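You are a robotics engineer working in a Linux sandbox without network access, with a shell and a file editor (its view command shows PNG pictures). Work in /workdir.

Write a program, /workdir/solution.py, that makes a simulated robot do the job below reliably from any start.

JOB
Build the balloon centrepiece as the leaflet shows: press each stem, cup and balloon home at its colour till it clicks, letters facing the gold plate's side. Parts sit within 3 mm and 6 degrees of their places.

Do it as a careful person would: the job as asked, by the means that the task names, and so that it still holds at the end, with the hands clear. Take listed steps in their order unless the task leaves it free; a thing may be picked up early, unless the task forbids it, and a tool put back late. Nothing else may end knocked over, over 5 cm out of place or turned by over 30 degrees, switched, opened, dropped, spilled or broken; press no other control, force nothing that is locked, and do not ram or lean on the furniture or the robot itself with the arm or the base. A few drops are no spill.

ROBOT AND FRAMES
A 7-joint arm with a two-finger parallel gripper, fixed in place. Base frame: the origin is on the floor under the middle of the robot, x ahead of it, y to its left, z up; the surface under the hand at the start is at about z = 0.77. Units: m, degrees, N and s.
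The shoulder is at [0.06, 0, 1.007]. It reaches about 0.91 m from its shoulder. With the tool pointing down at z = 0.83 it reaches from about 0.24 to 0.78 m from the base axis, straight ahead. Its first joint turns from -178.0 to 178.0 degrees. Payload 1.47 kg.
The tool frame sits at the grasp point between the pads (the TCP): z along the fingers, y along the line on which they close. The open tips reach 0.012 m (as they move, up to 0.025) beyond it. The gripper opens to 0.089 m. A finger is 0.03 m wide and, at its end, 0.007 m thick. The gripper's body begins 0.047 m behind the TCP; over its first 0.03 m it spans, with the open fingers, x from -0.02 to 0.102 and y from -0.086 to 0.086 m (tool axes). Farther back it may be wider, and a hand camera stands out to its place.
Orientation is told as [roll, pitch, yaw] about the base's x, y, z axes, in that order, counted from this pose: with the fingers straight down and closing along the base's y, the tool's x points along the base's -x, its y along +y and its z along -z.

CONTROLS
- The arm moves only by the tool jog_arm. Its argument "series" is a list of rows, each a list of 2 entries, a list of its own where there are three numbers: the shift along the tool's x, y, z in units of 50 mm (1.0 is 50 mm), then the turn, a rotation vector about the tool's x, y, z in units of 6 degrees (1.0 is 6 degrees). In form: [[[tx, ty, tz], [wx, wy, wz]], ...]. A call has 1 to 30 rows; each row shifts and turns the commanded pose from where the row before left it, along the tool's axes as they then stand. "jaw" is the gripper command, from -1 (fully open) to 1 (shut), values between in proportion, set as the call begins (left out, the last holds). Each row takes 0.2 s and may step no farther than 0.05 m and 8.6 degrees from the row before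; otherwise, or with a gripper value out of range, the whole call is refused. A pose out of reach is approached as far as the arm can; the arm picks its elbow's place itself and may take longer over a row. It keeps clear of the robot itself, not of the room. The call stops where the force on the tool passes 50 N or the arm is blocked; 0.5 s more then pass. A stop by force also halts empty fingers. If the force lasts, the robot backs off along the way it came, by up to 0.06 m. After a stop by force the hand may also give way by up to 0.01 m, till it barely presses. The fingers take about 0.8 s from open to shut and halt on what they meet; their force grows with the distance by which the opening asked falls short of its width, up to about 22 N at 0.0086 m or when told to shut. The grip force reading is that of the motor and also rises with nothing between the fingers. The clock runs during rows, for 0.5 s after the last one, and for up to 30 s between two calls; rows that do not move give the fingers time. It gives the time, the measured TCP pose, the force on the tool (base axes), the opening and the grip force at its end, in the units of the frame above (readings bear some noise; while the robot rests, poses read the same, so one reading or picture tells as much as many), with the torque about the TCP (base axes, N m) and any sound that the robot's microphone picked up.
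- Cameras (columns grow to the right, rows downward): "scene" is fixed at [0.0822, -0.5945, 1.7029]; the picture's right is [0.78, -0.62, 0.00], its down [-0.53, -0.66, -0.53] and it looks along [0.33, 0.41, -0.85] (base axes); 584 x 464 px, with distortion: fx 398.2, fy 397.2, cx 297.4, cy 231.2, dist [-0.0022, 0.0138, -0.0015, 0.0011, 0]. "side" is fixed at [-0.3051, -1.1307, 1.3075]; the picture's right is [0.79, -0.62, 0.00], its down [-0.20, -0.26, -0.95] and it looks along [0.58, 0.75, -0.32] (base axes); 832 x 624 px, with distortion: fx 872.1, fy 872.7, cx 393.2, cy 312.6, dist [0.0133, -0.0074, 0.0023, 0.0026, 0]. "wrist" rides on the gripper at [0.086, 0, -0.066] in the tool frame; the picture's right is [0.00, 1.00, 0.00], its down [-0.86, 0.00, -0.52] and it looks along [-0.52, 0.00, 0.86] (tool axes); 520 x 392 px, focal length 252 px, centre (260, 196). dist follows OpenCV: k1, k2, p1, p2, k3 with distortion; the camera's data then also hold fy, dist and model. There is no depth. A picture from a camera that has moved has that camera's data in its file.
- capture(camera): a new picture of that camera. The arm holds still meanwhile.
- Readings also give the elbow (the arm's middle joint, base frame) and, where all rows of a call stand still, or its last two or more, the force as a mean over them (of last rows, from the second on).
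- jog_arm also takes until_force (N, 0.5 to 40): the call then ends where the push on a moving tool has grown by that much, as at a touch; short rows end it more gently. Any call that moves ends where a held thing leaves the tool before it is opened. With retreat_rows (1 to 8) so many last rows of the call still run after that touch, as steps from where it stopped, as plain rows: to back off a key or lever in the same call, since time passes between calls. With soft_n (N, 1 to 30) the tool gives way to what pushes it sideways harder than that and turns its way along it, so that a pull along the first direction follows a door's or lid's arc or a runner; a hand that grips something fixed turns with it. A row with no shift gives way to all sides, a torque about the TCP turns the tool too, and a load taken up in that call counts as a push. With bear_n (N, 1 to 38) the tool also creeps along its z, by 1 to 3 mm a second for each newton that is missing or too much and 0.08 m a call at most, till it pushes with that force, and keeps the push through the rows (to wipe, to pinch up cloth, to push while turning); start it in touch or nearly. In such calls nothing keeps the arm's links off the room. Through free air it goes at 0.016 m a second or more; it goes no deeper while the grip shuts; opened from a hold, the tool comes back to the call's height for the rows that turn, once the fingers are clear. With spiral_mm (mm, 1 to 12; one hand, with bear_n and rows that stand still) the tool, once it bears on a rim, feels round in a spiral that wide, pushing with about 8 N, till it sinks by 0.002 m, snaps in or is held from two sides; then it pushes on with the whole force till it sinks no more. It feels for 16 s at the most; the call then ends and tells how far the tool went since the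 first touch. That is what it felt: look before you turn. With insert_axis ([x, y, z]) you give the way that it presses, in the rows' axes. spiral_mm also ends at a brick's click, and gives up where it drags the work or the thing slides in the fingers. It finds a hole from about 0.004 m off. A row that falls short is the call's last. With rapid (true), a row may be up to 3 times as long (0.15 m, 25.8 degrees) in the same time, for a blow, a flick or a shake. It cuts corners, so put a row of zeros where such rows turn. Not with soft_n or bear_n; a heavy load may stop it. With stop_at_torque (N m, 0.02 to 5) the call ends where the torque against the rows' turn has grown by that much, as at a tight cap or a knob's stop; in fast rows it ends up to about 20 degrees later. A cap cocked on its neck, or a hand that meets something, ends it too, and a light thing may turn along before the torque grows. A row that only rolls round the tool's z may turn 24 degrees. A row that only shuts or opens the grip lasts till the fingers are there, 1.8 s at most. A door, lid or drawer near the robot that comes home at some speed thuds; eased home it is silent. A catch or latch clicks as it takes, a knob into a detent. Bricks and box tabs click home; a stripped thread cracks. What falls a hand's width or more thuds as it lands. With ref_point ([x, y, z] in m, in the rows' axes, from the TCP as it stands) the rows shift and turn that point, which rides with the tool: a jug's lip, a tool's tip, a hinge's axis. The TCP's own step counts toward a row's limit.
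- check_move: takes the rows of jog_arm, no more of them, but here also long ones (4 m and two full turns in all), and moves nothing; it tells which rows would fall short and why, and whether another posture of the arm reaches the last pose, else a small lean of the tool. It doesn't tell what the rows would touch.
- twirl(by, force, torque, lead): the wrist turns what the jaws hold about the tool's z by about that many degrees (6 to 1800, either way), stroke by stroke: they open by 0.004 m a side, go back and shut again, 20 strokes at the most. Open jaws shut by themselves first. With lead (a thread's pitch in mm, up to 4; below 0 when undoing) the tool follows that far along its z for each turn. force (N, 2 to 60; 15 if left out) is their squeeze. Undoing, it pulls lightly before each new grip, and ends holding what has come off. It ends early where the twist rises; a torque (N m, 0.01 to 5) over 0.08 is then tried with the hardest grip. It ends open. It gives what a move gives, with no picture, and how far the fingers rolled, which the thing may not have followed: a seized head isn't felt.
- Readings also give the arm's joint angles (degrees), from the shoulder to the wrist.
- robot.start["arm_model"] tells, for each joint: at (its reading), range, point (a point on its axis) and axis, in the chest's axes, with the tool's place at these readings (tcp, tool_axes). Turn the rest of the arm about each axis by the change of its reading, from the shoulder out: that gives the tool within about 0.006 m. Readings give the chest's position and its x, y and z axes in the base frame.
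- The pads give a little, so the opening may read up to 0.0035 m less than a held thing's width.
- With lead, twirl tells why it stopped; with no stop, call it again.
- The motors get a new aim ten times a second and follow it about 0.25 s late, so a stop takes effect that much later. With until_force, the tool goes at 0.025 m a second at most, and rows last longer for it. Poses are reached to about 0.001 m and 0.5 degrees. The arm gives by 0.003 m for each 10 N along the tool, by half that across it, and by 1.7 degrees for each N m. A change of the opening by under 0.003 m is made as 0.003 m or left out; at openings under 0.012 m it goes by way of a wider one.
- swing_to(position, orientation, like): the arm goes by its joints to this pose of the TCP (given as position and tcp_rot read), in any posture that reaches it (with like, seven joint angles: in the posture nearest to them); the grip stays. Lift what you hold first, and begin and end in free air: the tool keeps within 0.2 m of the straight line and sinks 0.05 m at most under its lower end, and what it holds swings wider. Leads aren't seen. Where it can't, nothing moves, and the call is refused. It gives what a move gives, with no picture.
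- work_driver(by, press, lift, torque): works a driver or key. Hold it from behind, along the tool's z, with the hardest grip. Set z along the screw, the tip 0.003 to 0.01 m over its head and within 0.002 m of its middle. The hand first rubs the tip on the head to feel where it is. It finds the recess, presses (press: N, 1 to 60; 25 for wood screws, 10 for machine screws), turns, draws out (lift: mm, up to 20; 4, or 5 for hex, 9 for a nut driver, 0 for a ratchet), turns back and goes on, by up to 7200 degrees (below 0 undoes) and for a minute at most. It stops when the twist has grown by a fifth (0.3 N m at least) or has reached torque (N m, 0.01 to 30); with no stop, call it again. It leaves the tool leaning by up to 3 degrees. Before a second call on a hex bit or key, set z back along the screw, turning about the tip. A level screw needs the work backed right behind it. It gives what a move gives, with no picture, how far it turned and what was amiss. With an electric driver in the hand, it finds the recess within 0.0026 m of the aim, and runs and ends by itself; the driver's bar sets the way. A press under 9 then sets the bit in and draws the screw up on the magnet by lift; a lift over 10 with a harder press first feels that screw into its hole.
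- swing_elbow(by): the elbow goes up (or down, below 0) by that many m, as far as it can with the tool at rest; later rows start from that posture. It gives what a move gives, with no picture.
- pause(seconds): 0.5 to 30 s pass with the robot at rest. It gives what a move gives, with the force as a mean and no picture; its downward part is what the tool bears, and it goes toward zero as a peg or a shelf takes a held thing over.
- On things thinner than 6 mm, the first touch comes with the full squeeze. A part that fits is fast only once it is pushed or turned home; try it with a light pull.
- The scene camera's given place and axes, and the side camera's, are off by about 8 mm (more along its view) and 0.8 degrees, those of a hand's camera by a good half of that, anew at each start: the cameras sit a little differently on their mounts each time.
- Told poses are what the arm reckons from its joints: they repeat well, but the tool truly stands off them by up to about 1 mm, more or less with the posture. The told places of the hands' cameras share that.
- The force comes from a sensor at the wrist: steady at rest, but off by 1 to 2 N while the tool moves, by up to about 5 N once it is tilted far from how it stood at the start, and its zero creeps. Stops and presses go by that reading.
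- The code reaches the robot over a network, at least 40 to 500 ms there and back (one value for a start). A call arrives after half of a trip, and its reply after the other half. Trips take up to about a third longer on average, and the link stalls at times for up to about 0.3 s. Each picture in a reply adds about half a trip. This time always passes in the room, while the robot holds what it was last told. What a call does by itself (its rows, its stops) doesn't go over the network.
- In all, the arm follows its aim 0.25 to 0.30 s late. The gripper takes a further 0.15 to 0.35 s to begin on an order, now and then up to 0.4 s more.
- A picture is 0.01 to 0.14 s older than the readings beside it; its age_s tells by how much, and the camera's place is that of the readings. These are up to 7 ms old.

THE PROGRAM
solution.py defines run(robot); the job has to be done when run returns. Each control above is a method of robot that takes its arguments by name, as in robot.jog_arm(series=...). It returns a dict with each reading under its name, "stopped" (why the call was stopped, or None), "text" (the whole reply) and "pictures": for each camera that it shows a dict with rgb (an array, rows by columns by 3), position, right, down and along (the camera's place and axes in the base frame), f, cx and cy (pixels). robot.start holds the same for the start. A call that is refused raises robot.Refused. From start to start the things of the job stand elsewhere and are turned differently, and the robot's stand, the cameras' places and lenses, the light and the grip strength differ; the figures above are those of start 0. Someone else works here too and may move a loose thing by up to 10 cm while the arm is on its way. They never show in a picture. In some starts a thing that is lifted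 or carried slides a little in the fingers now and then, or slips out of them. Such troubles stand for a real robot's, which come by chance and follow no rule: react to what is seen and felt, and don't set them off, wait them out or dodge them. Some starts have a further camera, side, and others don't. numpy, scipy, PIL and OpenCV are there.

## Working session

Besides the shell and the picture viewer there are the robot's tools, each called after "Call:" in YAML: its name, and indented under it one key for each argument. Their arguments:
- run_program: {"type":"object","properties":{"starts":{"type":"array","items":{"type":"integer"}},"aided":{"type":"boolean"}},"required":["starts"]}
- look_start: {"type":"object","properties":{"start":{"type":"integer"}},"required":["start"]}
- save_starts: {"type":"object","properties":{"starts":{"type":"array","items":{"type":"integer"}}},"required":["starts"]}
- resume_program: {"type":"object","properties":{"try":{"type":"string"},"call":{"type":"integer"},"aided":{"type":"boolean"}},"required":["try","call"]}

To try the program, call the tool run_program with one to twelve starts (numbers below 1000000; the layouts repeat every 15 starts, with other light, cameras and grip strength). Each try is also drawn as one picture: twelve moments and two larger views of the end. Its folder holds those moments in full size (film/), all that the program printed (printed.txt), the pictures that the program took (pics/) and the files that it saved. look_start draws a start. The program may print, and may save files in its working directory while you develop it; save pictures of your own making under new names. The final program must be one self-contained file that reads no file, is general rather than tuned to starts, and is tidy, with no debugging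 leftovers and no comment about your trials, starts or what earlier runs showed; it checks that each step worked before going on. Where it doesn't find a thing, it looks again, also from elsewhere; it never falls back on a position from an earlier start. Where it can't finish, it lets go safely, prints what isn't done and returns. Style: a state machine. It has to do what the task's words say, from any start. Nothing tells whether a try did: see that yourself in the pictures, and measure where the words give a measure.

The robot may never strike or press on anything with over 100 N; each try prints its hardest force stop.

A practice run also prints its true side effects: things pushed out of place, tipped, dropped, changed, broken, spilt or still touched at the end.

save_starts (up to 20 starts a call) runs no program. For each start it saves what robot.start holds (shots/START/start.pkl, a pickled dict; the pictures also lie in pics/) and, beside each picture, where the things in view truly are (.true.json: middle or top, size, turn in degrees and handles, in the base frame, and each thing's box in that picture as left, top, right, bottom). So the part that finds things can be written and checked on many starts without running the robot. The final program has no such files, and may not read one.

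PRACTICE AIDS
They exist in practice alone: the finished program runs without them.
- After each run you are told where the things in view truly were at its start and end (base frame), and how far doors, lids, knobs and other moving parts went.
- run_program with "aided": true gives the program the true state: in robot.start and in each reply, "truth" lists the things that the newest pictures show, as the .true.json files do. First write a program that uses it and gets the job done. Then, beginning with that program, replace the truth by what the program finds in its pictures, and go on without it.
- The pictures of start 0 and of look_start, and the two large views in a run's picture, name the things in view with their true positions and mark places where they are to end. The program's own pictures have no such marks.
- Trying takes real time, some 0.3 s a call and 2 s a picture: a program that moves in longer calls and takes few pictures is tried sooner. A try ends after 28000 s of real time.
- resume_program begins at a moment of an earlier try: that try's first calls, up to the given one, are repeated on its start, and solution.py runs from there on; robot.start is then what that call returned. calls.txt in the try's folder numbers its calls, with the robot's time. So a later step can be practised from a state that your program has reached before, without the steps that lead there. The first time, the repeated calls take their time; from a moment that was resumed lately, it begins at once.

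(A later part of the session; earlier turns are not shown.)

```bash
cd /workdir && cat src/45_arm.py; sed -n 1,230p src/50_plan.py
```

```text
# ---------------------------------------------------------------------------------------------------
# The robot
# ---------------------------------------------------------------------------------------------------

WIDE_OPEN = 0.0889
TOOL_DOWN = turn(EY, np.pi)
CAMERA = aimed([-0.517, 0, 0.856], [-0.856, 0, -0.517], [0.086, 0, -0.066])
STILL = [[0, 0, 0], [0, 0, 0]]


class Setback(Exception):
    """A step did not go as planned."""


def fingertip(width):
    """How far the fingertips reach beyond the TCP."""
    return np.sqrt(0.055 ** 2 - (width / 2 - 0.009) ** 2) - 0.0299


def edge_points(T, half, spacing):
    """Points along the edges of a box."""
    points = grid(*(np.linspace(-1, 1, int(2 * size / spacing) + 2) for size in half))
    return moved(T, points[np.sum(np.abs(points) == 1, 1) > 1] * half)


@functools.lru_cache(None)
class Gripper:
    """The hand at one opening, in the tool's frame: boxes for one half of it, and points on the whole."""

    def __init__(self, width):
        tip, inner = fingertip(width), width / 2
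        finger = [box((-0.015, inner, tip - 0.042), (0.015, inner + 0.007, tip)),
                  box((-0.015, -0.006, -0.06), (0.015, 0, 0), shift([0, inner + 0.007, tip]) @ turn(EX, 25 * DEG)),
                  box((-0.015, inner + 0.004, tip - 0.07), (0.015, inner + 0.02, tip - 0.028))]
        linkage = box((-0.02, inner + 0.003, -0.1), (0.02, inner + 0.042, tip - 0.05))
        body = [box((-0.024, -0.05, -0.075), (0.024, 0.05, -0.047)), box((-0.04, -0.052, -0.16), (0.04, 0.052, -0.07)),
                box((-0.051, -0.03, -0.125), (-0.03, 0.03, -0.078)), box((0, -0.012, -0.13), (0.09, 0.012, -0.06)),
                box((0.068, -0.015, -0.085), (0.104, 0.015, -0.047))]
        self.boxes = Boxes(finger + [linkage] + body)
        depths = np.array([0, 0.004, 0.008, 0.013, 0.02, 0.03, 0.042])
        side = [grid(np.linspace(-0.015, 0.015, 6), [inner, inner + 0.007], [tip])]
        side += [grid([-0.015, 0.015], [inner, inner + 0.007 + depth * 0.467], [tip - depth]) for depth in depths[1:]]
        side = np.vstack(side)
        self.fingers = [corners * [1, sign, 1] for corners in (side, edge_points(*linkage, 1)) for sign in (1, -1)]
        self.points = np.vstack(self.fingers + [edge_points(*piece, 0.05) for piece in body])

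    def gap(self, tools, balls):
        """The least distance between the hand, at each of these poses, and some balls."""
        local = moved(inverse(tools), balls[:, :3])
        local[..., 1] = np.abs(local[..., 1])
        return np.min(self.boxes.distance(local) - balls[:, 3], -1, initial=1)


class Arm:
    """The arm's kinematics, for many postures at once."""

    SEEDS = np.radians([[0, 0, 0, 90, 0, 70, 0], [0, 0, 0, 90, 70, 60, 0], [0, 0, 0, 90, -70, 60, 0],
                        [0, 0, 0, 50, 0, -30, 0]])
    # Each ball: the joint it is measured from, the joint along whose axis, how far, and its radius.
    BALLS = [(1, 2, 0.1, 0.07), (1, 2, 0.2, 0.07), (3, 3, 0.06, 0.065), (3, 3, -0.06, 0.065), (5, 4, -0.28, 0.055),
             (5, 4, -0.21, 0.055), (5, 4, -0.14, 0.055), (5, 4, -0.07, 0.062), (5, 5, 0.04, 0.055),
             (5, 5, -0.04, 0.055), (6, 6, -0.095, 0.055), (6, 6, -0.05, 0.046), (6, 6, -0.01, 0.046)]
    RADII = np.array(BALLS)[:, 3]
    TIGHTEST_ELBOW = 166 * DEG

    def __init__(self, start):
        model, chest = start["arm_model"], pose(np.transpose(start["chest axes"]), start["chest position"])
        self.at = np.radians(model["at"])
        self.low, self.high = np.radians(model["range"]).T
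        self.high[3] = min(self.high[3], self.TIGHTEST_ELBOW)
        self.points, self.axes = moved(chest, np.array(model["point"])), unit(model["axis"]) @ chest[:3, :3].T
        self.tool = chest @ aimed(model["tool_axes"][2], model["tool_axes"][1], model["tcp"])
        self.twists = np.zeros((7, 4, 4))
        self.twists[:, :3, :3] = np.cross(np.eye(3), self.axes[:, None])
        self.twists[:, :3, 3] = np.cross(self.points, self.axes)

    def chain(self, q):
        """The tool's pose, and each joint's place and axis."""
        angles = (q - self.at)[..., None, None]
        steps = np.eye(4) + np.sin(angles) * self.twists + (1 - np.cos(angles)) * (self.twists @ self.twists)
        links = np.stack(list(itertools.accumulate(np.moveaxis(steps, -3, 0), np.matmul)), -3)
        points = moved(links, self.points[:, None])[..., 0, :]
        return links[..., -1, :, :] @ self.tool, points, (links[..., :3, :3] @ self.axes[..., None])[..., 0]

    def linearise(self, q, targets):
        tools, points, axes = self.chain(q)
        error = np.c_[targets[:, :3, 3] - tools[:, :3, 3], 0.3 * rotvec(targets @ inverse(tools))]
        return np.concatenate([np.cross(axes, tools[:, None, :3, 3] - points), 0.3 * axes], -1), error

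    def solve(self, targets, q, rounds=12, easing=0):
        """Postures near to q that reach the targets, and whether they do.  The first rounds ease the joints."""
        for index in range(rounds):
            columns, error = self.linearise(q, targets)
            limits = np.maximum(self.low + 0.4 - q, 0) + np.minimum(self.high - 0.4 - q, 0)
            wish = (0.5 * limits - q * [0, 0, 0.3, 0, 0.05, 0, 0]) * (index < easing)
            error -= (wish[:, None] @ columns)[:, 0]
            damping = 1e-4 + 0.05 * np.sum(error ** 2, 1)[:, None, None]
            step = wish + (columns @ np.linalg.solve(columns.swapaxes(1, 2) @ columns + damping * np.eye(6),
                                                     error[..., None]))[..., 0]
            step *= 0.5 / np.maximum(np.abs(step).max(1, keepdims=True), 0.5)
            q = np.clip(q + step, self.low + 4 * DEG, self.high - 4 * DEG)
        return q, norm(self.linearise(q, targets)[1], axis=1) < 0.3 * MM

    def seeds(self, targets):
        """Postures, for each target, from which to solve for it."""
        q = np.tile(self.SEEDS, (len(targets), 1, 1))
        wrists = targets[:, :3, 3] - 0.2 * targets[:, :3, 2] - self.points[0]
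        q[..., 0] = np.arctan2(wrists[:, 1], wrists[:, 0])[:, None]
        left = inverse(self.chain(q)[0]) @ targets[:, None]
        q[..., 6] = np.arctan2(left[..., 1, 0] - left[..., 0, 1], left[..., 0, 0] + left[..., 1, 1])
        return q

    def body(self, q):
        """The middles of balls that fill the arm, and how far the hand stays from the robot's trunk."""
        tools, points, axes = self.chain(q)
        arm = np.stack([points[:, joint] + axes[:, axis] * along for joint, axis, along, _ in self.BALLS], 1)
        hand = moved(tools, np.array([[0, 0, -0.09], [0.07, 0, -0.07], [0, 0, 0]]))
        trunk = np.concatenate([points[:, :1] - np.outer([0, 0.1, 0.2], UP), arm[:, :1]], 1)
        far = np.concatenate([arm[:, -5:], hand], 1)
        return arm, norm(far[:, :, None] - trunk[:, None], axis=-1).min((1, 2)) - 0.135

    def strain(self, q, targets):
        """A cost for being near to a joint's limit or a singular posture, or for having the elbow aside."""
        least = np.linalg.svd(self.linearise(q, targets)[0], compute_uv=False)[:, -1]
        margins = np.minimum(q - self.low, self.high - q)
        return (np.sum(np.maximum(1 - margins / (20 * DEG), 0) ** 2, 1) + 3 * np.maximum(1 - least / 0.08, 0) ** 2
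                + 0.15 * q[:, 2] ** 2 + 0.03 * q[:, 4] ** 2)


class Hand:
    """Commands the robot and keeps its latest readings."""

    def __init__(self, robot):
        self.robot = robot
        self.clicks = 0
        self.read(robot.start)
        self.aim = self.pose

    def read(self, reply):
        self.pose = pose(Rotation.from_euler("xyz", reply["tcp_rot"], degrees=True).as_matrix(),
                         reply["position"]) @ TOOL_DOWN
        self.joints, self.width = np.radians(reply["joint angles"]), reply["width"]
        self.force, self.stopped = np.array(reply["force"]), reply["stopped"]
        self.clicks += any(word in str(reply.get("heard")) for word in ("snap", "click"))

    def jaws(self, width):
        self.read(self.robot.jog_arm(series=[STILL], jaw=float(np.clip(1 - 2 * width / WIDE_OPEN, -1, 1))))

    def glide(self, *targets, stride=0.025, **options):
        """Moves the tool along straight lines, until something stops it; tells how far short it ends."""
        begin = self.pose if norm(self.pose[:3, 3] - self.aim[:3, 3]) < 4 * MM else self.aim
        steps = np.array([offset(origin, target) for origin, target in zip((begin, *targets), targets)])
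        counts = np.maximum(norm(steps[:, :3], axis=1) / stride, norm(steps[:, 3:], axis=1) / (5 * DEG)) + 1e-6
        counts = np.ceil(counts * min(1, (28 - len(steps)) / counts.sum())).astype(int)
        rows = [[(step[:3] @ turn(step[3:], row / count)[:3, :3] / count / 0.05).tolist(),
                 (step[3:] / count / (6 * DEG)).tolist()] for step, count in zip(steps, counts) for row in range(count)]
        self.read(self.robot.jog_arm(series=rows + [STILL, STILL], **options))
        self.aim = self.pose if self.stopped else targets[-1]
        return norm(self.pose[:3, 3] - targets[-1][:3, 3])

    def settle(self, *targets, **options):
        """Brings the tool to a free pose exactly."""
        miss = self.glide(*targets, **options)
        for allowed in (0.6 * MM, 0.9 * MM):
            if not self.stopped and miss > allowed:
                miss = self.glide(targets[-1], **options)
        if miss > 3 * MM:
            raise Setback(f"the hand ended {miss / MM:.0f} mm short ({self.stopped})")

    def swing(self, target, joints):
        """Goes to a pose by the joints; tells whether the robot took the order."""
        angles = Rotation.from_matrix((target @ TOOL_DOWN)[:3, :3]).as_euler("xyz", degrees=True)
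        try:
            self.read(self.robot.swing_to(position=target[:3, 3].tolist(), orientation=angles.tolist(),
                                          like=np.degrees(joints).tolist()))
        except self.robot.Refused:
            return False
        self.aim = self.pose
        if self.stopped:
            raise Setback(f"a swing was stopped ({self.stopped})")
        return True

    def picture(self):
        return self.robot.capture(camera="wrist")["pictures"]["wrist"]


# ---------------------------------------------------------------------------------------------------
# Choosing grasps, postures and paths
# ---------------------------------------------------------------------------------------------------

BACK, RISE = 0.07, 0.035
SPINS = turn(UP, np.arange(24) * 15 * DEG)


def backed(tools, distance=BACK):
    return tools @ shift(-UP * distance)


def raised(tools, height=RISE):
    return shift(UP * height) @ tools


def short_of(value, enough):
    """A cost that is 0 where the value is enough and 1 where it is zero."""
    return np.maximum(1 - value / enough, 0) ** 2


def leaning(tilts):
    """Tool orientations that point down, lean by these degrees about the closing line, and face either way."""
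    tilts = np.array(tilts) * DEG
    return np.vstack([aimed(np.c_[np.sin(tilts), 0 * tilts, -np.cos(tilts)], side * EY) for side in (1, -1)])


@dataclasses.dataclass
class Grasp:
    """The tool's pose and the pads' contact, both in the part's frame, with the part's width there."""
    tool: np.ndarray
    contact: np.ndarray
    width: float
    opening: float


@dataclasses.dataclass
class Move:
    """A part to take, in its resting pose, and whether it goes straight to its place or is laid down first."""
    cost: float = np.inf
    part: Part = None
    direct: bool = False
    grasp: Grasp = None
    rest: np.ndarray = None
    posture: np.ndarray = None


class Grasps:
    """The ways to hold a part at one width: a table of orientations by places on the part and the pads.

    The pads either lie along a shaft (two heights on the part), or pinch it at one height, or at its two ends.
    """

    def __init__(self, part, width, opening, turns, bias=0.0, shaft=None, pinch=(0.0,)):
        self.width, self.opening, self.turns = width, opening, turns
        if shaft is None:
            spots = grid([np.mean(pinch) / MM], [0, -6, 6, -11, 11], [4, 5.5, 7, 9, 13, 18]) * MM
        else:
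            heights = np.maximum(shaft[1] / MM - np.array([4, 9, 14, 19, 26, 45, 70]), shaft[0] / MM)
            spots = grid(np.unique(heights), [0, -10, 10], [3, 4.5, 6, 8, 11, 16]) * MM
        height, across, depth = spots.T
        self.contacts = shift(np.outer(height, UP)) @ turns[:, None]
        self.tools = self.contacts @ shift(np.c_[across, 0 * depth, depth - fingertip(width)])
        touched = moved(inverse(self.tools), np.outer(pinch if shaft is None else np.arange(*shaft, MM), UP))
        inward = fingertip(width) - touched[..., 2]
        margins = np.min([0.015 - np.abs(touched[..., 0]), inward - 1.5 * MM, 0.039 - inward], 0)
        if shaft is None:
            weakness = np.where(margins.min(-1) > 0.4 * MM, 2 * short_of(margins.min(-1), 0.012), np.inf)
        else:
            length = np.sum(margins > 0.5 * MM, -1) * MM
            weakness = np.where(length > 4 * MM, 2 * short_of(length, 0.024) + 2 * (height - part.foot), np.inf)
        self.cost = bias + weakness + 0.4 * (1 + turns[:, None, 2, 2]) + 0.6 * np.abs(turns[:, None, 2, 1])
        if part.kind is Kind.BALLOON and width < LENS[0]:
            peg_hidden = unit((self.tools @ CAMERA)[..., :3, 3])[..., 2] > 0.25
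            self.cost += 0.6 * peg_hidden
        fits = Gripper(width).gap(self.tools, part.balls) > -0.8 * MM
        for distance in (0, 0.012, 0.03):
            fits &= Gripper(opening).gap(backed(self.tools, distance), part.balls) > 1.5 * MM
        self.cost[~fits] = np.inf

    def grasp(self, way, spot):
        return Grasp(self.tools[way, spot], self.contacts[way, spot], self.width, self.opening)


@functools.lru_cache(None)
def grasps_of(part):
    foot, top = part.foot, part.top
    tilts = leaning([0, 15, 30, 40, 50, 60, 70, 80, 90, 100, 115, 130, 145])
    skews = grid([-6, 0, 6], [0], [-20, -10, 0, 10, 20]) * DEG
    endwise = (aimed(EX, np.array([UP, -UP]))[:, None] @ turn(skews)).reshape(-1, 4, 4)
    if part.kind is Kind.STEM:
        shaft = (foot + 0.022, top - 0.001)
        found = [Grasps(part, 0.010, 0.022, tilts, 0, shaft), Grasps(part, 0.010, 0.015, tilts, 0.8, shaft),
                 Grasps(part, 0.0148, 0.023, tilts, 1, pinch=[foot + 0.0172]),
                 Grasps(part, 0.0072, 0.017, tilts, 1, (foot + 0.001, foot + 0.013))]
        if top - foot < 0.07:
            found.append(Grasps(part, 0.055, 0.064, endwise, 0.2, pinch=[foot, top]))
        return found
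    if part.kind is Kind.CUP:
        return [Grasps(part, 0.0176, 0.031, tilts, 0, (foot + 0.001, -0.011)), Grasps(part, 0.0284, 0.039, tilts, 0.6),
                Grasps(part, 0.036, 0.046, endwise, 1, pinch=[foot, top])]
    edgewise = turn(EY, np.arange(-75, 76, 15) * DEG)[:, None] @ turn(UP, np.pi / 2) @ leaning(range(0, 151, 15))
    return [Grasps(part, 0.036, 0.048, tilts), Grasps(part, 0.0842, WIDE_OPEN, edgewise.reshape(-1, 4, 4), 0.4)]


class Planner:
    def __init__(self, arm, room, parts):
        self.arm, self.room, self.parts = arm, room, parts
        self.random = np.random.default_rng(0)
        self.daring = 0

    def balls(self, *without):
        """Balls that fill the parts.  One that is lost from sight may still be where it was."""
        poses = [(part, part.last_pose if part.pose is None and not part.unfound else part.pose) for part in self.parts]
        return np.vstack([self.room.knobs] + [part.balls_at(T) for part, T in poses if T is not None and part not in without])

    def gaps(self, tools, width, balls, load=None):
        """How far the hand, with a load of balls, stays from the room and from other balls, up to 3 cm."""
        gripper, found = Gripper(width), [np.zeros((0, 2))]
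        own = np.c_[gripper.points, np.zeros(len(gripper.points))]
        own = own if load is None else np.vstack([own, load])
        for batch in (tools[first:first + 128] for first in range(0, len(tools), 128)):
            points = moved(batch, own[:, :3])
            low, high = points.min((0, 1)) - 0.05, points.max((0, 1)) + 0.05
            near = balls[np.all((balls[:, :3] > low) & (balls[:, :3] < high), 1)]
            gap = gripper.gap(batch, near)
            if load is not None and len(near):
                between = cdist(points[:, -len(load):].reshape(-1, 3), near[:, :3]) - near[:, 3]
                gap = np.minimum(gap, np.min(between.min(1).reshape(len(batch), -1) - load[:, 3], 1))
            found.append(np.c_[np.min(self.room.solid.within(low, high).distance(points) - own[:, 3], 1), gap])
        return np.minimum(np.vstack(found), 0.03).T

    def arm_gap(self, q, balls):
        centres, own = self.arm.body(q)
        parts = np.min(cdist(centres.reshape(-1, 3), balls[::4, :3]) - balls[::4, 3], 1) - 5 * MM
        gaps = np.minimum(self.room.solid.distance(centres), parts.reshape(centres.shape[:2]))
        return np.minimum(np.min(gaps - self.arm.RADII, 1), own) + 2 * self.daring

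    def access(self, tools, width, opening, balls):
        """The cost of coming to these poses open and leaving them upward shut, or the other way round."""
        cost = np.zeros(len(tools))
        steps = [(tools, opening, 0), (tools, width, 0)] + [(backed(tools, d), opening, d) for d in (0.01, 0.025, 0.045, BACK)]
        for poses, size, away in steps + [(raised(tools, d), width, d) for d in (0.015, RISE)]:
            left = np.isfinite(cost)
            room, parts = self.gaps(poses[left], size, balls) - away * 0.06 + self.daring
            squeeze = 0.5 * short_of(room, 3 * MM) + 1.5 * short_of(parts, 6 * MM)
            cost[left] = np.maximum(cost[left], np.where((room > 0.7 * MM) & (parts > 0), squeeze, np.inf))
        return cost

    def postures(self, tools, balls, near=None):
        """For each pose, the best posture and its cost."""
        seeds = self.arm.seeds(tools)
        if near is not None:
            seeds = np.concatenate([seeds, np.tile(near, (len(tools), 1, 1))], 1)
        targets = np.repeat(tools, seeds.shape[1], 0)
        q, reached = self.arm.solve(targets, seeds.reshape(-1, 7), 16, 10)
        cost, gap = np.full(len(q), np.inf), self.arm_gap(q[reached], balls)
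        cost[reached] = np.where(gap > 5 * MM, self.arm.strain(q[reached], targets[reached]) + short_of(gap, 0.04), np.inf)
        if near is not None:
            cost += 0.05 * norm(q - near, axis=1)
        best = np.arange(len(tools)) * seeds.shape[1] + cost.reshape(seeds.shape[:2]).argmin(1)
        return q[best], cost[best]

    def reach(self, tools, balls, near=None):
        """The cost of reaching each pose, and the postures backed off from it and raised above it."""
        cost, ends = np.full(len(tools), np.inf), np.zeros((2, len(tools), 7))
        chosen = np.flatnonzero(tools[:, 2, 2] < 0.3)
        if len(chosen):
            q, cost[chosen] = self.postures(tools[chosen], balls, near)
            for end, targets in zip(ends, (backed(tools[chosen]), raised(tools[chosen]))):
                end[chosen], reached = self.arm.solve(targets, q, 6)
                reached &= (np.abs(end[chosen] - q).max(1) < 40 * DEG) & (self.arm_gap(end[chosen], balls) > 5 * MM)
                cost[chosen] += np.where(reached, 0.3 * self.arm.strain(end[chosen], targets), np.inf)
        return cost, ends[0], ends[1]

    def best(self, tools, cost, width, opening, balls, near):
        """The index of the best of these poses with its backed and raised postures, or None."""
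        cost = cost + self.access(tools, width, opening, balls)
        order = np.argsort(cost)[:np.isfinite(cost).sum()]
        for batch in (order[first:first + 80] for first in range(0, len(order), 80)):
            strain, back, up = self.reach(tools[batch], balls, near)
            index = np.argmin(cost[batch] + strain)
            if np.isfinite(strain[index]):
                return batch[index], back[index], up[index]
        return None

    def seats(self, part):
        """The poses in which a part may be set in, and the cost of having to turn it afterwards."""
        askew = np.abs(SPINS[:, 0, 1]) * (part.kind is Kind.BALLOON)
        return self.room.weight @ part.home @ SPINS, np.where(askew > 0.01, 0.7 + askew, 0)

    def pick(self, part, near, direct, without=()):
        """The best way to take a part; if direct, one that can also set it in.  Each failure adds some chance."""
        balls, best = self.balls(part, *without), Move()
        rests = part.pose @ (SPINS[::12] if part.kind is Kind.BALLOON else turn(UP, upper_spin(part.pose)) @ SPINS)
        seats, askew = self.seats(part)
        for grasps in grasps_of(part):
            typical = grasps.tools[np.arange(len(grasps.cost)), grasps.cost.argmin(1)]
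            tools = rests @ grasps.tools[:, :, None]
            tips = moved(tools, grid([-0.015, 0.015], np.array([-1, 1]) * (grasps.opening / 2 + 0.007),
                                     [fingertip(grasps.opening)]))
            cost = np.where(tips[..., 2].min(-1) > self.room.table, grasps.cost[..., None], np.inf)
            cost += 0.4 * part.failures * self.random.random((len(typical), 1, len(rests)))
            way, rest = np.nonzero(np.isfinite(cost).any(1) & (tools[:, 0, :, 2, 2] < -0.3))
            taking, setting = np.full(cost.shape[::2], np.inf), np.zeros((len(typical), len(seats)))
            taking[way, rest] = self.reach(tools[way, cost[way, :, rest].argmin(1), rest], balls)[0]
            ways = np.flatnonzero(np.isfinite(taking).any(1))
            if direct and len(ways):
                poses = (seats @ typical[ways, None]).reshape(-1, 4, 4)
                setting[ways] = self.reach(poses, balls)[0].reshape(len(ways), -1) + askew
            cost += taking[:, None]
            bound = cost.min(2) + setting.min(1)[:, None]
            order = np.argsort(bound, None)[:np.isfinite(bound).sum()]
            for batch in (order[first:first + 24] for first in range(0, len(order), 24)):
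                way, spot = np.unravel_index(batch, bound.shape)
                if bound[way[0], spot[0]] > best.cost - 0.1:
                    break
                first, second = cost[way, spot], setting[way]
                left = first + second.min(1)[:, None] < best.cost
                first[left] += self.access(tools[way, spot][left], grasps.width, grasps.opening, balls)
                first[~left] = np.inf
                if direct:
                    left = second + first.min(1)[:, None] < best.cost
                    poses = seats @ grasps.tools[way, spot][:, None]
                    second[left] += self.access(poses[left], grasps.width, grasps.opening, balls)
                    second[~left] = np.inf
                total = first.min(1) + second.min(1)
                for index in np.argsort(total)[:min(np.sum(total < best.cost), 4)]:
```

```bash
cd /workdir && sed -n 230,431p src/50_plan.py
```

```text
                for index in np.argsort(total)[:min(np.sum(total < best.cost), 4)]:
                    grasp, rest = grasps.grasp(way[index], spot[index]), rests[first[index].argmin()]
                    ends = np.array([rest, seats[second[index].argmin()] if direct else rest])
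                    strain, back, _ = self.reach(ends @ grasp.tool, balls, near)
                    if np.isfinite(strain).all():
                        best = Move(total[index], part, direct, grasp, rest, back[0])
                        break
        return best

    def loose(self, *without):
        return [part for part in self.parts if part.pose is not None and not part.mounted and part not in without]

    def lifting(self, part, grasp):
        """The pose to which a grasped part is lifted, on the line that least disturbs its neighbours."""
        tool = part.pose @ grasp.tool
        slants = np.vstack([np.zeros(3), circle(8) * 0.5, circle(8) * 1.1])
        if part.pose[2, 2] > 0.95:
            return raised(tool)
        ways = shift((UP + slants) * RISE * np.array([0.25, 0.5, 0.75, 1])[:, None, None]) @ tool
        gaps = self.gaps(ways.reshape(-1, 4, 4), grasp.width, self.balls(part), part.balls_at(inverse(grasp.tool)))
        return ways[-1, np.argmax(np.minimum(gaps.min(0).reshape(4, -1).min(0), MM) - 2 * MM * norm(slants, axis=1))]

    def unblock(self, part, near, waiting=()):
        """A move that lays aside a part which keeps the hand from this one."""
        wish = self.pick(part, near, False, self.loose())
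        if wish.part is None or len(waiting) > 2:
            return Move()
        tool, grasp = (wish.rest @ wish.grasp.tool)[None], wish.grasp
        for other in sorted(self.loose(part, *waiting), key=lambda other: norm(other.pose[:3, 3] - tool[0, :3, 3])):
            if self.access(tool, grasp.width, grasp.opening, other.balls_at(other.pose))[0] > 1:
                move = self.pick(other, near, False)
                move = move if move.part else self.unblock(other, near, (part, *waiting))
                if move.part:
                    return move
        return Move()

    def next_move(self, wanted, near):
        """What to do next to get one of the wanted parts to its place."""
        best = Move()
        for part in sorted(wanted, key=lambda part: (part.failures, -part.pose[2, 2])):
            best = min(best, self.pick(part, near, True), key=lambda move: move.cost)
            if best.cost < 2:
                break
        if best.cost > 3:
            for part in wanted:
                move = self.pick(part, near, False)
                move.cost += 2 + 3 * part.parkings
                best = min(best, move, key=lambda move: move.cost)
        if best.cost > 4.5:
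            for part in wanted:
                move = self.unblock(part, near)
                move.cost += 3 + (3 * move.part.parkings if move.part else 0)
                best = min(best, move, key=lambda move: move.cost)
        return best

    def setting(self, part, grasp, near):
        """The pose at which to set a held part in, and the posture above it; or None."""
        seats, askew = self.seats(part)
        found = self.best(seats @ grasp.tool, askew, grasp.width, grasp.opening, self.balls(part), near)
        return found and (seats[found[0]], found[2])

    def free_spots(self, part):
        """A few places on the table, well apart, where there is room for a part."""
        room = self.room
        spots = grid(room.front + np.arange(0.08, 0.45, 0.02), np.arange(room.right + 0.1, room.left, 0.02), [room.table])
        free = np.minimum(Boxes(room.solid.boxes[1:]).distance(spots), cdist(spots, self.balls(part)[:, :3]).min(1))
        cost = (4 * short_of(free - part.top, 0.08) + 2 * np.abs(norm(spots[:, :2], axis=1) - 0.45)
                + 0.5 * norm(spots - part.pose[:3, 3], axis=1) + short_of(spots[:, 0] - room.front, 0.16))
        cost[free < part.top + 0.015] = np.inf
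        for _ in range(4):
            if np.isfinite(cost.min()):
                spot = spots[cost.argmin()]
                cost[norm(spots - spot, axis=1) < 0.09] = np.inf
                yield spot

    def parking(self, part, grasp, near):
        """A pose on free table from which a held part can best be taken anew, and the posture above it; or None."""
        angles = grid(np.arange(-60, 61, 5), np.arange(-60, 61, 10)) * DEG
        tools = turn(EY, angles[:, 0]) @ turn(EX, angles[:, 1]) @ TOOL_DOWN
        rests = tools @ inverse(grasp.tool)
        lowest = np.minimum(moved(rests, part.corners)[..., 2].min(1) - MM,
                            moved(tools, Gripper(grasp.opening).points)[..., 2].min(1) - 2.5 * MM)
        heights = moved(rests, part.middle[None])[:, 0, 2] - lowest
        if part.kind is Kind.CUP:
            heights[rests[:, 2, 2] > 0.995] = 0.011
        flattest = np.argsort(heights)[[0, 1, 3, 8, 14, 24]]
        headings = np.arctan2(rests[flattest, 1, 2], rests[flattest, 0, 2])
        rests = turn(UP, -headings) @ shift(-np.c_[rests[:, :2, 3], lowest])[flattest] @ rests[flattest]
        held, balls, best = part.pose, self.balls(part), (np.inf, None)
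        for rank, (spot, aside) in enumerate(itertools.product(self.free_spots(part), (0, 70, -70))):
            heading = np.arctan2(spot[1], spot[0]) + np.pi + (aside + np.array([0, 20, -20])) * DEG
            poses = (shift(spot) @ turn(UP, heading)[:, None] @ rests).reshape(-1, 4, 4)
            found = self.best(poses @ grasp.tool, np.tile(150 * heights[flattest], 3), grasp.width, grasp.opening, balls, near)
            if found:
                part.pose = poses[found[0]]
                cost = min(self.pick(part, near, True).cost, 9) + 150 * heights[flattest[found[0] % len(flattest)]]
                best = min(best, (cost - 150 * heights.min(), (part.pose, found[2])), key=lambda choice: choice[0])
                part.pose = held
            if best[0] < 1.8 + 0.3 * rank:
                break
        return best[1]

    def pressing(self, part, near):
        """A pose of the tool in its lean on top of a part, the opening for it, and the backed posture; or None."""
        opening = 0.018 if part.kind is Kind.CUP else 0.0
        turns = (SPINS[:, None] @ leaning([0, 12, 24, 36])).reshape(-1, 4, 4)
        edge = np.c_[-0.014 * np.sign(np.round(turns[:, 2, 0], 3)), np.zeros(len(turns)), np.full(len(turns), fingertip(opening))]
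        tools = shift(moved(part.pose, UP[None] * part.top)) @ turns @ shift(-edge)
        cost = 0.6 * (edge[:, 0] != 0) + 3 * (1 + turns[:, 2, 2])
        found = self.best(tools, cost, opening, opening, self.balls(part), near)
        return found and (tools[found[0]], opening, found[1])

    def twisting(self, part, angle, near):
        """A grasp from which a set balloon can be turned about its peg, and the backed posture; or None."""
        grasps, balls = grasps_of(part)[0], self.balls(part)
        way, spot = np.nonzero(np.isfinite(grasps.cost) & (grasps.turns[:, None, 2, 2] < -0.7))
        tools = (part.pose @ SPINS[::12, None] @ grasps.tools[way, spot]).reshape(-1, 4, 4)
        cost = np.tile(grasps.cost[way, spot] + 6 * (1 + grasps.turns[way, 2, 2]), 2)
        for share in (0.5, 1):
            turned = part.pose @ turn(UP, angle * share) @ inverse(part.pose) @ tools
            cost += self.access(turned, grasps.width, grasps.opening, balls) / 2
        cost += self.reach(turned, balls)[0]
        found = self.best(tools, cost, grasps.width, grasps.opening, balls, near)
        return found and (tools[found[0]], grasps, found[1])

    def viewpoint(self, target, eye, roll, near, width, load=None, without=()):
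        """A posture from which the camera sees the target from about this offset, turned as asked (or any way)."""
        ways = np.vstack([unit(eye), directions(160)])
        ways = ways[(angle_between(ways, eye) < 40 * DEG) & (ways[:, 2] > 0.3)]
        balls = self.balls(*without)
        toward = balls[:, :3] - target
        along = ways @ toward.T
        in_line = (norm(toward - along[..., None] * ways[:, None], axis=-1) < balls[:, 3] + 0.01) & (along > 0.05)
        hidden = in_line.any(1) | self.room.screens.hide(target + UP * 0.005, target + ways * norm(eye))
        way, far, spin = grid(range(len(ways)), (0, 1, 2, 4), range(8)).T
        down = circle(8)[spin] @ turn(UP, np.pi + (roll or 0))[:3, :3].T
        cameras = aimed(-ways[way], down, target + ways[way] * (norm(eye) + 0.05 * far[:, None]))
        tools = cameras @ inverse(CAMERA)
        cost = 2 * angle_between(ways, eye)[way] + 1.5 * hidden[way] + 0.4 * far
        if roll is not None:
            cost += 0.5 * np.minimum(spin, 8 - spin)
        cost[self.gaps(tools, width, balls, load).min(0) < 0.025] = np.inf
        order = np.argsort(cost)[:np.isfinite(cost).sum()]
        for batch in (order[first:first + 60] for first in range(0, len(order), 60)):
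            q, strain = self.postures(tools[batch], balls, near)
            index = np.argmin(cost[batch] + 0.5 * strain + 0.1 * norm(q - near, axis=1))
            if np.isfinite(strain[index]):
                return q[index]
        return None

    def route(self, start, goal, width, load=None, without=()):
        """Postures that lead from the start to the goal by free straight moves of the joints, or None."""
        balls = self.balls(*without)

        def gap(q):
            return np.minimum(self.gaps(self.arm.chain(q)[0], width, balls, load).min(0), self.arm_gap(q, balls) + 0.01)

        def is_free(a, b):
            q = np.linspace(a, b, int(norm(b - a) / (1.5 * DEG)) + 2)
            needed = np.min([0.6 * least + 0.02 * norm(q - end, axis=1) - MM for end, least in zip(ends, tight)], 0)
            return all(np.all(gap(q[first::3]) > np.minimum(needed[first::3], 0.02)) for first in (1, 0, 2) if len(q) > first)

        ends = np.array([start, goal])
        tight, places = gap(ends), self.arm.chain(ends)[0][:, :3, 3]
        share, lift = grid([0, 0.33, 0.67, 1], [0.04, 0.1, 0.2]).T[..., None]
        between = start + share * (goal - start)
        tools = self.arm.chain(between)[0]
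        tools[:, :3, 3] = places[0] + share * (places[1] - places[0]) + lift * UP
        tools[:, 0, 3] -= lift[:, 0] * np.clip(2 * (tools[:, 0, 3] - 0.55), 0, 0.6)
        lifted, reached = self.arm.solve(tools, between)
        share, lean = grid([0, 0.5, 1], [-15 * DEG, -35 * DEG]).T[..., None]
        nodes = np.vstack([ends, lifted[reached], start + share * (goal - start) + lean * np.eye(7)[1]])
        for _ in range(4):
            nodes = np.vstack([ends, np.clip(nodes[2:], self.arm.low + 4 * DEG, self.arm.high - 4 * DEG)])
            nodes = nodes[np.r_[True, True, gap(nodes[2:]) > np.minimum(tight.min(), 0.02)]]
            places = self.arm.chain(nodes)[0][:, :3, 3]
            path = shortest_path(cdist(places, places) + 0.1 * cdist(nodes, nodes) + 0.03, lambda pair: is_free(*nodes[pair]))
            if path:
                return nodes[path]
            nodes = np.vstack([nodes, self.random.choice(nodes, 20) + self.random.normal(0, 20 * DEG, (20, 7))])
        return None


def shortest_path(lengths, is_free):
    """The nodes on the shortest way from node 0 to node 1 along free links, or None."""
    queue, visited = [(0, 0, [0])], set()
    while queue:
        _, spent, path = heapq.heappop(queue)
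        if path[-1] in visited or len(path) > 1 and not is_free(path[-2:]):
            continue
        if path[-1] == 1:
            return path
        visited.add(path[-1])
        for node in set(range(len(lengths))) - visited:
            further = spent + lengths[path[-1], node]
            heapq.heappush(queue, (further + lengths[node, 1], further, path + [node]))
    return None


def upper_spin(T):
    """The turn about a round part's axis that makes its y axis level."""
    return np.arctan2(T[2, 1], T[2, 0])
```

```bash
cd /workdir && sed -n 1,290p src/70_job.py
```

```text
# ---------------------------------------------------------------------------------------------------
# Moving about and looking
# ---------------------------------------------------------------------------------------------------

def eye(distance, tilt, bearing=180):
    """An offset from what is looked at: so many degrees from straight above, toward this bearing."""
    return distance * (turn(UP, bearing * DEG) @ turn(EY, tilt * DEG))[:3, 2]


def yaw_of(part, weight):
    """How far a set balloon's face is turned from the weight's long side."""
    across = (inverse(weight) @ part.pose)[:3, 1]
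    return np.arctan(-across[0] / across[1])


class Worker:
    """The robot together with what it knows of the table."""

    def __init__(self, robot):
        self.hand, self.arm = Hand(robot), Arm(robot.start)
        self.camera, self.room = Camera(), Room()
        self.camera.room = self.room
        self.parts = [Part(kind, colour) for kind in Kind for colour in range(5)]
        self.planner = Planner(self.arm, self.room, self.parts)
        self.part = self.grasp = None

    def bulk(self):
        """The hand's opening, the balls of what it holds, and the parts that are no obstacles."""
        if self.grasp:
            return self.grasp.width, self.part.balls_at(inverse(self.grasp.tool)), [self.part]
        return round(np.clip(self.hand.width, 0, WIDE_OPEN), 3), None, []

    def travel(self, goal):
        """Swings to a posture along a free route, which is planned anew if the arm strays from it."""
        for _ in range(3):
            path = self.planner.route(self.hand.joints, goal, *self.bulk())
            if path is None:
                raise Setback("there is no free route")
            if self.follow(path):
                return
        raise Setback("the arm does not keep to its route")

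    def follow(self, path):
        """Swings along a path in short, straight pieces; tells whether the arm kept to it."""
        pieces = list(zip(path, path[1:]))
        while pieces:
            start, end = pieces.pop(0)
            if norm(np.diff(self.arm.body(np.array([start, self.hand.joints]))[0], axis=0), axis=-1).max() > 0.035:
                return False
            q = np.linspace(start, end, 9)
            tools, size = self.arm.chain(q)[0], np.abs(end - start).max()
            places, wrist_straight = tools[:, :3, 3], np.abs(q[:, 5]).min() < 30 * DEG
            straight = (size < (20 if wrist_straight else 45) * DEG
                        and norm(places - np.linspace(places[0], places[-1], 9), axis=1).max() < 0.08)
            if not (straight and self.hand.swing(tools[-1], end)):
                if size > 12 * DEG:
                    pieces[:0] = [(start, q[4]), (q[4], end)]
                else:
                    self.hand.settle(tools[4], tools[-1])
            self.follow_load()
        return True

    def follow_load(self):
        """Keeps a held part's pose up to date, and notices when the part is gone."""
        if self.grasp:
            if self.hand.width < self.grasp.width * 0.6 - MM:
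                self.grasp = None
                raise Setback(f"the {self.part.name} has slipped out")
            self.part.pose = self.hand.pose @ inverse(self.grasp.tool)

    def view(self):
        fingers = [moved(self.hand.pose, corners) for corners in Gripper(self.bulk()[0]).fingers]
        return View(self.hand.picture(), self.camera, fingers)

    def missing(self):
        """The parts that are lost from sight and have yet to be searched for."""
        return [part for part in self.parts if part.pose is None and not part.unfound]

    def mind_missing(self):
        """Keeps the hand above the height of the parts that may now stand anywhere."""
        height = max([part.top - part.foot + 0.02 for part in self.missing()], default=0)
        self.room.keep_above(height if self.room.racks else TALLEST)
        lowest = moved(self.hand.pose, Gripper(self.bulk()[0]).points)[:, 2].min() - self.room.table
        if lowest < self.room.headroom:
            self.hand.glide(raised(self.hand.pose, self.room.headroom + 0.01 - lowest), until_force=8)

    def look(self, target, *wishes):
        """Views of a point, each from about the wished offset and with the wished roll of the camera."""
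        views = []
        self.mind_missing()
        if not self.grasp and self.hand.width < 0.08 and self.planner.gaps(
                self.hand.pose[None], WIDE_OPEN, self.planner.balls()).min() > 5 * MM:
            self.hand.jaws(WIDE_OPEN)
        for wish, roll in wishes:
            posture = self.planner.viewpoint(np.asarray(target, float), wish, roll, self.hand.joints, *self.bulk())
            if posture is not None:
                self.travel(posture)
                views.append(self.view())
        return views

    def overview(self):
        """Views of the whole table from high up."""
        sides = np.array([0.36, 0.12, -0.12, -0.36]) * (1 if self.hand.pose[1, 3] > 0 else -1)
        return [view for side, tilt in zip(sides, (12, 5, 14, 12))
                for view in self.look([0.45 + 0.45 * np.tan(tilt * DEG), side, self.room.table], (eye(0.46, tilt), 0))]

    def look_around(self, target, distance):
        bearing = np.arctan2(target[1], target[0]) / DEG + 180
        return self.look(target, *[(eye(distance, tilt, bearing + aside), None)
                                   for tilt, aside in ((35, 75), (40, 0), (35, -75), (8, 180))])

    def assembly(self):
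        """The shape of the weight's discs with the stems and cups that are home."""
        return Shape(DISCS.pieces + [(moved(part.home, corners), colour) for part in self.parts
                                     if part.mounted and part.kind is not Kind.BALLOON for corners, colour in part.shape.pieces])

    def fit_weight(self, views, guess, doubt):
        """Refits the weight, and with it the parts on it; tells whether the views show it there."""
        others = [(part, part.pose) for part in self.parts
                  if part.pose is not None and (part.kind is Kind.BALLOON or not part.mounted)]
        covariance = spread([doubt, doubt, 0.3 * MM], [0.0005, 0.0005, doubt / 0.2])
        views = [view.without(others) for view in views]
        weight, _, share = fit(self.assembly(), guess, covariance, views, doubt + 2 * MM, shown=0.2)
        if share > 0.5:
            for part in self.parts:
                if part.mounted:
                    part.pose = weight @ inverse(self.room.weight) @ part.pose
            self.room.place_weight(weight)
        return share > 0.5

    def find_weight(self):
        """Looks for the weight around where it was."""
        views = self.look(self.room.weight[:3, 3], (eye(0.32, 40), None), (eye(0.4, 25, 120), None))
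        if not self.fit_weight(views, self.room.weight, 2 * MM):
            guess = spot_weight(views + self.overview(), self.room.weight[2, 3])
            if guess is None or not self.fit_weight(views, guess, 5 * MM):
                raise Setback("the weight is not to be seen")

    def recheck(self, part, views):
        """Refits a loose part in new views, and forgets its pose if they show that it is gone."""
        T, covariance, share = resting(part, part.pose, part.covariance + spread(1.5 * MM, 3 * DEG), views, self.room)
        in_frame, in_sight, matched = equations(part.shape, T, views, 0)[2][:3]
        if share > 0.6:
            part.pose, part.covariance = T, covariance
        elif in_sight > max(0.6 * in_frame, 30) and matched < 0.4 * in_sight and len(views) > part.false_alarms // 2:
            part.forget()
        return share > 0.6

    def search(self, views, low, high, least):
        """Takes up the missing parts that the views show within a box; they are sure if this share is matched."""
        missing = [part for part in self.parts if part.pose is None]
        known = [part for part in self.parts if part.pose is not None]
        low, high = np.r_[low[:2], self.room.table + 2 * MM], np.r_[high[:2], self.room.table + 0.16]
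        for part, (T, covariance, share) in find_parts(missing, known, views, low, high, self.room).items():
            part.pose, part.covariance, part.unfound = T, covariance, False
            part.sure = share > least or part.is_unmoved()
            part.false_alarms += part.is_unmoved()

    def search_near(self, place):
        """Looks around a place and takes up missing parts; tells whether the known ones were all still there."""
        views, before = self.look_around(place, 0.22), self.planner.loose()
        for part in before:
            if norm(part.pose[:3, 3] - place) < 0.2 and part.sure:
                self.recheck(part, views)
            elif norm(part.pose[:3, 3] - place) < 0.1 and views:
                part.forget()
        gone = [part for part in before if part.pose is None]
        if sum(part.sure for part in gone) > 2:
            self.room.find_racks(Map(views + self.overview(), self.room.table + 4 * MM))
        self.search(views, place - 0.2, place + 0.2, 0.68)
        self.mind_missing()
        return not gone

    def hiding_places(self, part):
        """Places to look for a missing part: where it last was, where its colour shows, and then all over."""
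        if part.pose is not None:
            yield part.pose[:3, 3]
        if part.last_pose is not None:
            yield np.r_[part.last_pose[:2, 3], self.room.table + 0.02]
        views, low, step = self.overview(), np.r_[TABLE_LOW, self.room.table + 2 * MM], 4 * MM
        known = [(other, other.pose) for other in self.parts if other.pose is not None]
        shares = colour_shares(views, [unexplained(view, self.room, known) for view in views], low,
                               np.r_[(TABLE_HIGH - TABLE_LOW) / step, 30].astype(int), step)
        for places in itertools.islice(clumps(part, shares[part.colour], low, step, self.room), 3):
            yield places.mean(0)
        yield from (rack[:3, 3] + UP * 0.02 for rack in self.room.racks)
        yield from grid([self.room.front + 0.14, self.room.back - 0.16],
                        np.linspace(self.room.right + 0.12, self.room.left, 4), [self.room.table + 0.02])

    def look_in_hand(self, view):
        """Measures how the held part sits between the pads; tells whether it has slid down or pivoted by much."""
        part, contact = self.part, self.grasp.contact
        pads = self.hand.pose @ inverse(self.grasp.tool) @ contact
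        slides, pivots = np.vstack([[0, 0], grid(np.arange(-2, 25, 2) * MM, np.arange(-30, 31, 7.5) * DEG)]).T
        poses = pads @ shift(np.outer(slides, unit(-pads[2, :3] * [1, 0, 1]))) @ turn(EY, pivots) @ inverse(contact)
        background = [self.room.print_corners(), moved(self.room.weight, DISCS.pieces[part.colour][0])]
        background += [moved(other.pose, other.corners) for other in self.parts
                       if other.colour == part.colour and other.pose is not None and other is not part]
        against = contradictions(part, poses, view, background) / (self.grasp.width * MM)
        slipped = against[(slides < 5 * MM) & (np.abs(pivots) < 8 * DEG)].min() > against.min() + 1
        part.pose = poses[np.argmin(against + (slides / 0.03) ** 2 + pivots ** 2 * 2) if slipped else 0]
        adjoint = np.kron(np.eye(2), contact[:3, :3])
        adjoint[:3, 3:] = np.cross(contact[:3, 3], contact[:3, :3].T).T
        wobble = 0.01 if self.grasp.width < 0.02 else 0.03
        covariance = adjoint @ spread(np.array([1.2, 0.5, 1.2]) * MM, [wobble, 0.03, wobble]) @ adjoint.T
        T, _, share = fit(part.shape, part.pose, covariance, [view], 3 * MM, shown=0.3)
        if share > 0.55:
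            part.pose = T
        tool = inverse(part.pose) @ self.hand.pose
        self.grasp = dataclasses.replace(self.grasp, tool=tool, contact=pose(tool[:3, :3], contact[:3, 3]))
        return slipped

    def close_on(self, tool, width):
        """Goes in gently to a pose and shuts the fingers on something of this width."""
        self.hand.settle(backed(tool, 0.02), until_force=5)
        if self.hand.glide(tool, stride=2 * MM, until_force=4) > 3.5 * MM:
            raise Setback(f"something is in the way to the {self.part.name}")
        if self.hand.stopped:
            self.hand.glide(raised(self.hand.pose, 0.6 * MM))
        self.hand.jaws(0)
        if abs(self.hand.width - width) > 2 * MM + 0.04 * width:
            raise Setback(f"the {self.part.name} is not between the pads as it should be")

    def let_go(self, opening):
        self.grasp = None
        self.hand.jaws(opening)
        self.hand.glide(backed(self.hand.pose), stride=8 * MM)

    def insert(self, seat):
        """Lowers the held part into its hole, dabbing where the hole is likeliest; tells whether it went in."""
        hand, part, tool = self.hand, self.part, seat @ self.grasp.tool
        shifts = grid(*[np.arange(-6, 6.1, 0.25) * MM] * 2, [0])
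        belief, aside, lowest = 1 / (1 + np.sum(shifts ** 2, 1) / (3 * MM) ** 2) ** 2, np.zeros(3), np.inf
        hand.settle(raised(tool, part.depth + 5 * MM), stride=5 * MM, until_force=4)
        above = hand.pose
        for _ in range(24):
            over = shift(aside) @ raised(tool, above[2, 3] - tool[2, 3])
            hand.glide(above, over, shift(aside) @ raised(tool, -4 * MM), stride=1.3 * MM, until_force=3)
            self.follow_load()
            reached = hand.pose[:3, 3] - tool[:3, 3]
            if hand.clicks > part.clicks or (hand.stopped and reached[2] < 6.5 * MM):
                return True
            if not hand.stopped:
                return False
            on_slope, lowest = part.kind is Kind.BALLOON and reached[2] > lowest + 2 * MM, min(lowest, reached[2])
            distances = norm(shifts - reached * [1, 1, 0], axis=1)
            belief *= 1 - 0.95 * np.exp(-(distances / ((2.8 if on_slope else 1.2) * MM)) ** 4)
            belief *= 1 - 0.3 * np.exp(-(norm(shifts - aside, axis=1) / MM) ** 4)
            aside = shifts[ndimage.gaussian_filter(belief.reshape(49, 49), 2.5).argmax()]
            above = raised(hand.pose, 4 * MM)
        return False

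    def twist(self, part, angle):
        """Turns a set balloon about its peg."""
        plan = self.planner.twisting(part, angle, self.hand.joints)
        if plan is None:
            raise Setback(f"the {part.name} cannot be turned")
        tool, grasps, posture = plan
        self.hand.jaws(grasps.opening)
        self.travel(posture)
        self.close_on(tool, grasps.width)
        turns = part.pose @ turn(UP, np.linspace(0, angle, int(abs(angle) / (15 * DEG)) + 2)[1:]) @ inverse(part.pose)
        self.hand.glide(*(turns @ self.hand.pose))
        part.pose = turns[-1] @ part.pose
        self.let_go(grasps.opening)

    def measure_set(self, part, views):
        """Refits a part that stands in its place; tells whether the views show it there."""
        T, _, share = fit(part.shape, part.pose, spread(2 * MM, np.array([2, 2, 12]) * DEG), views, 6 * MM)
        if share > 0.5:
            part.pose = T
        return share > 0.5

    def is_set(self, part):
        """Whether a part stands in its hole, pressed or not."""
        between = inverse(self.room.weight @ part.home) @ part.pose
        return norm(between[:2, 3]) < 8 * MM and abs(between[2, 3]) < 12 * MM and between[2, 2] > 0.97


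# ---------------------------------------------------------------------------------------------------
# The job
# ---------------------------------------------------------------------------------------------------

LEAFLET_STEPS = ((Kind.STEM, range(5)), (Kind.CUP, range(5)), (Kind.BALLOON, (PINK, BLUE)),
                 (Kind.BALLOON, (ORANGE, PURPLE)), (Kind.BALLOON, (TEAL,)))
MOST_FAILURES, MOST_STATES = 9, 400
```

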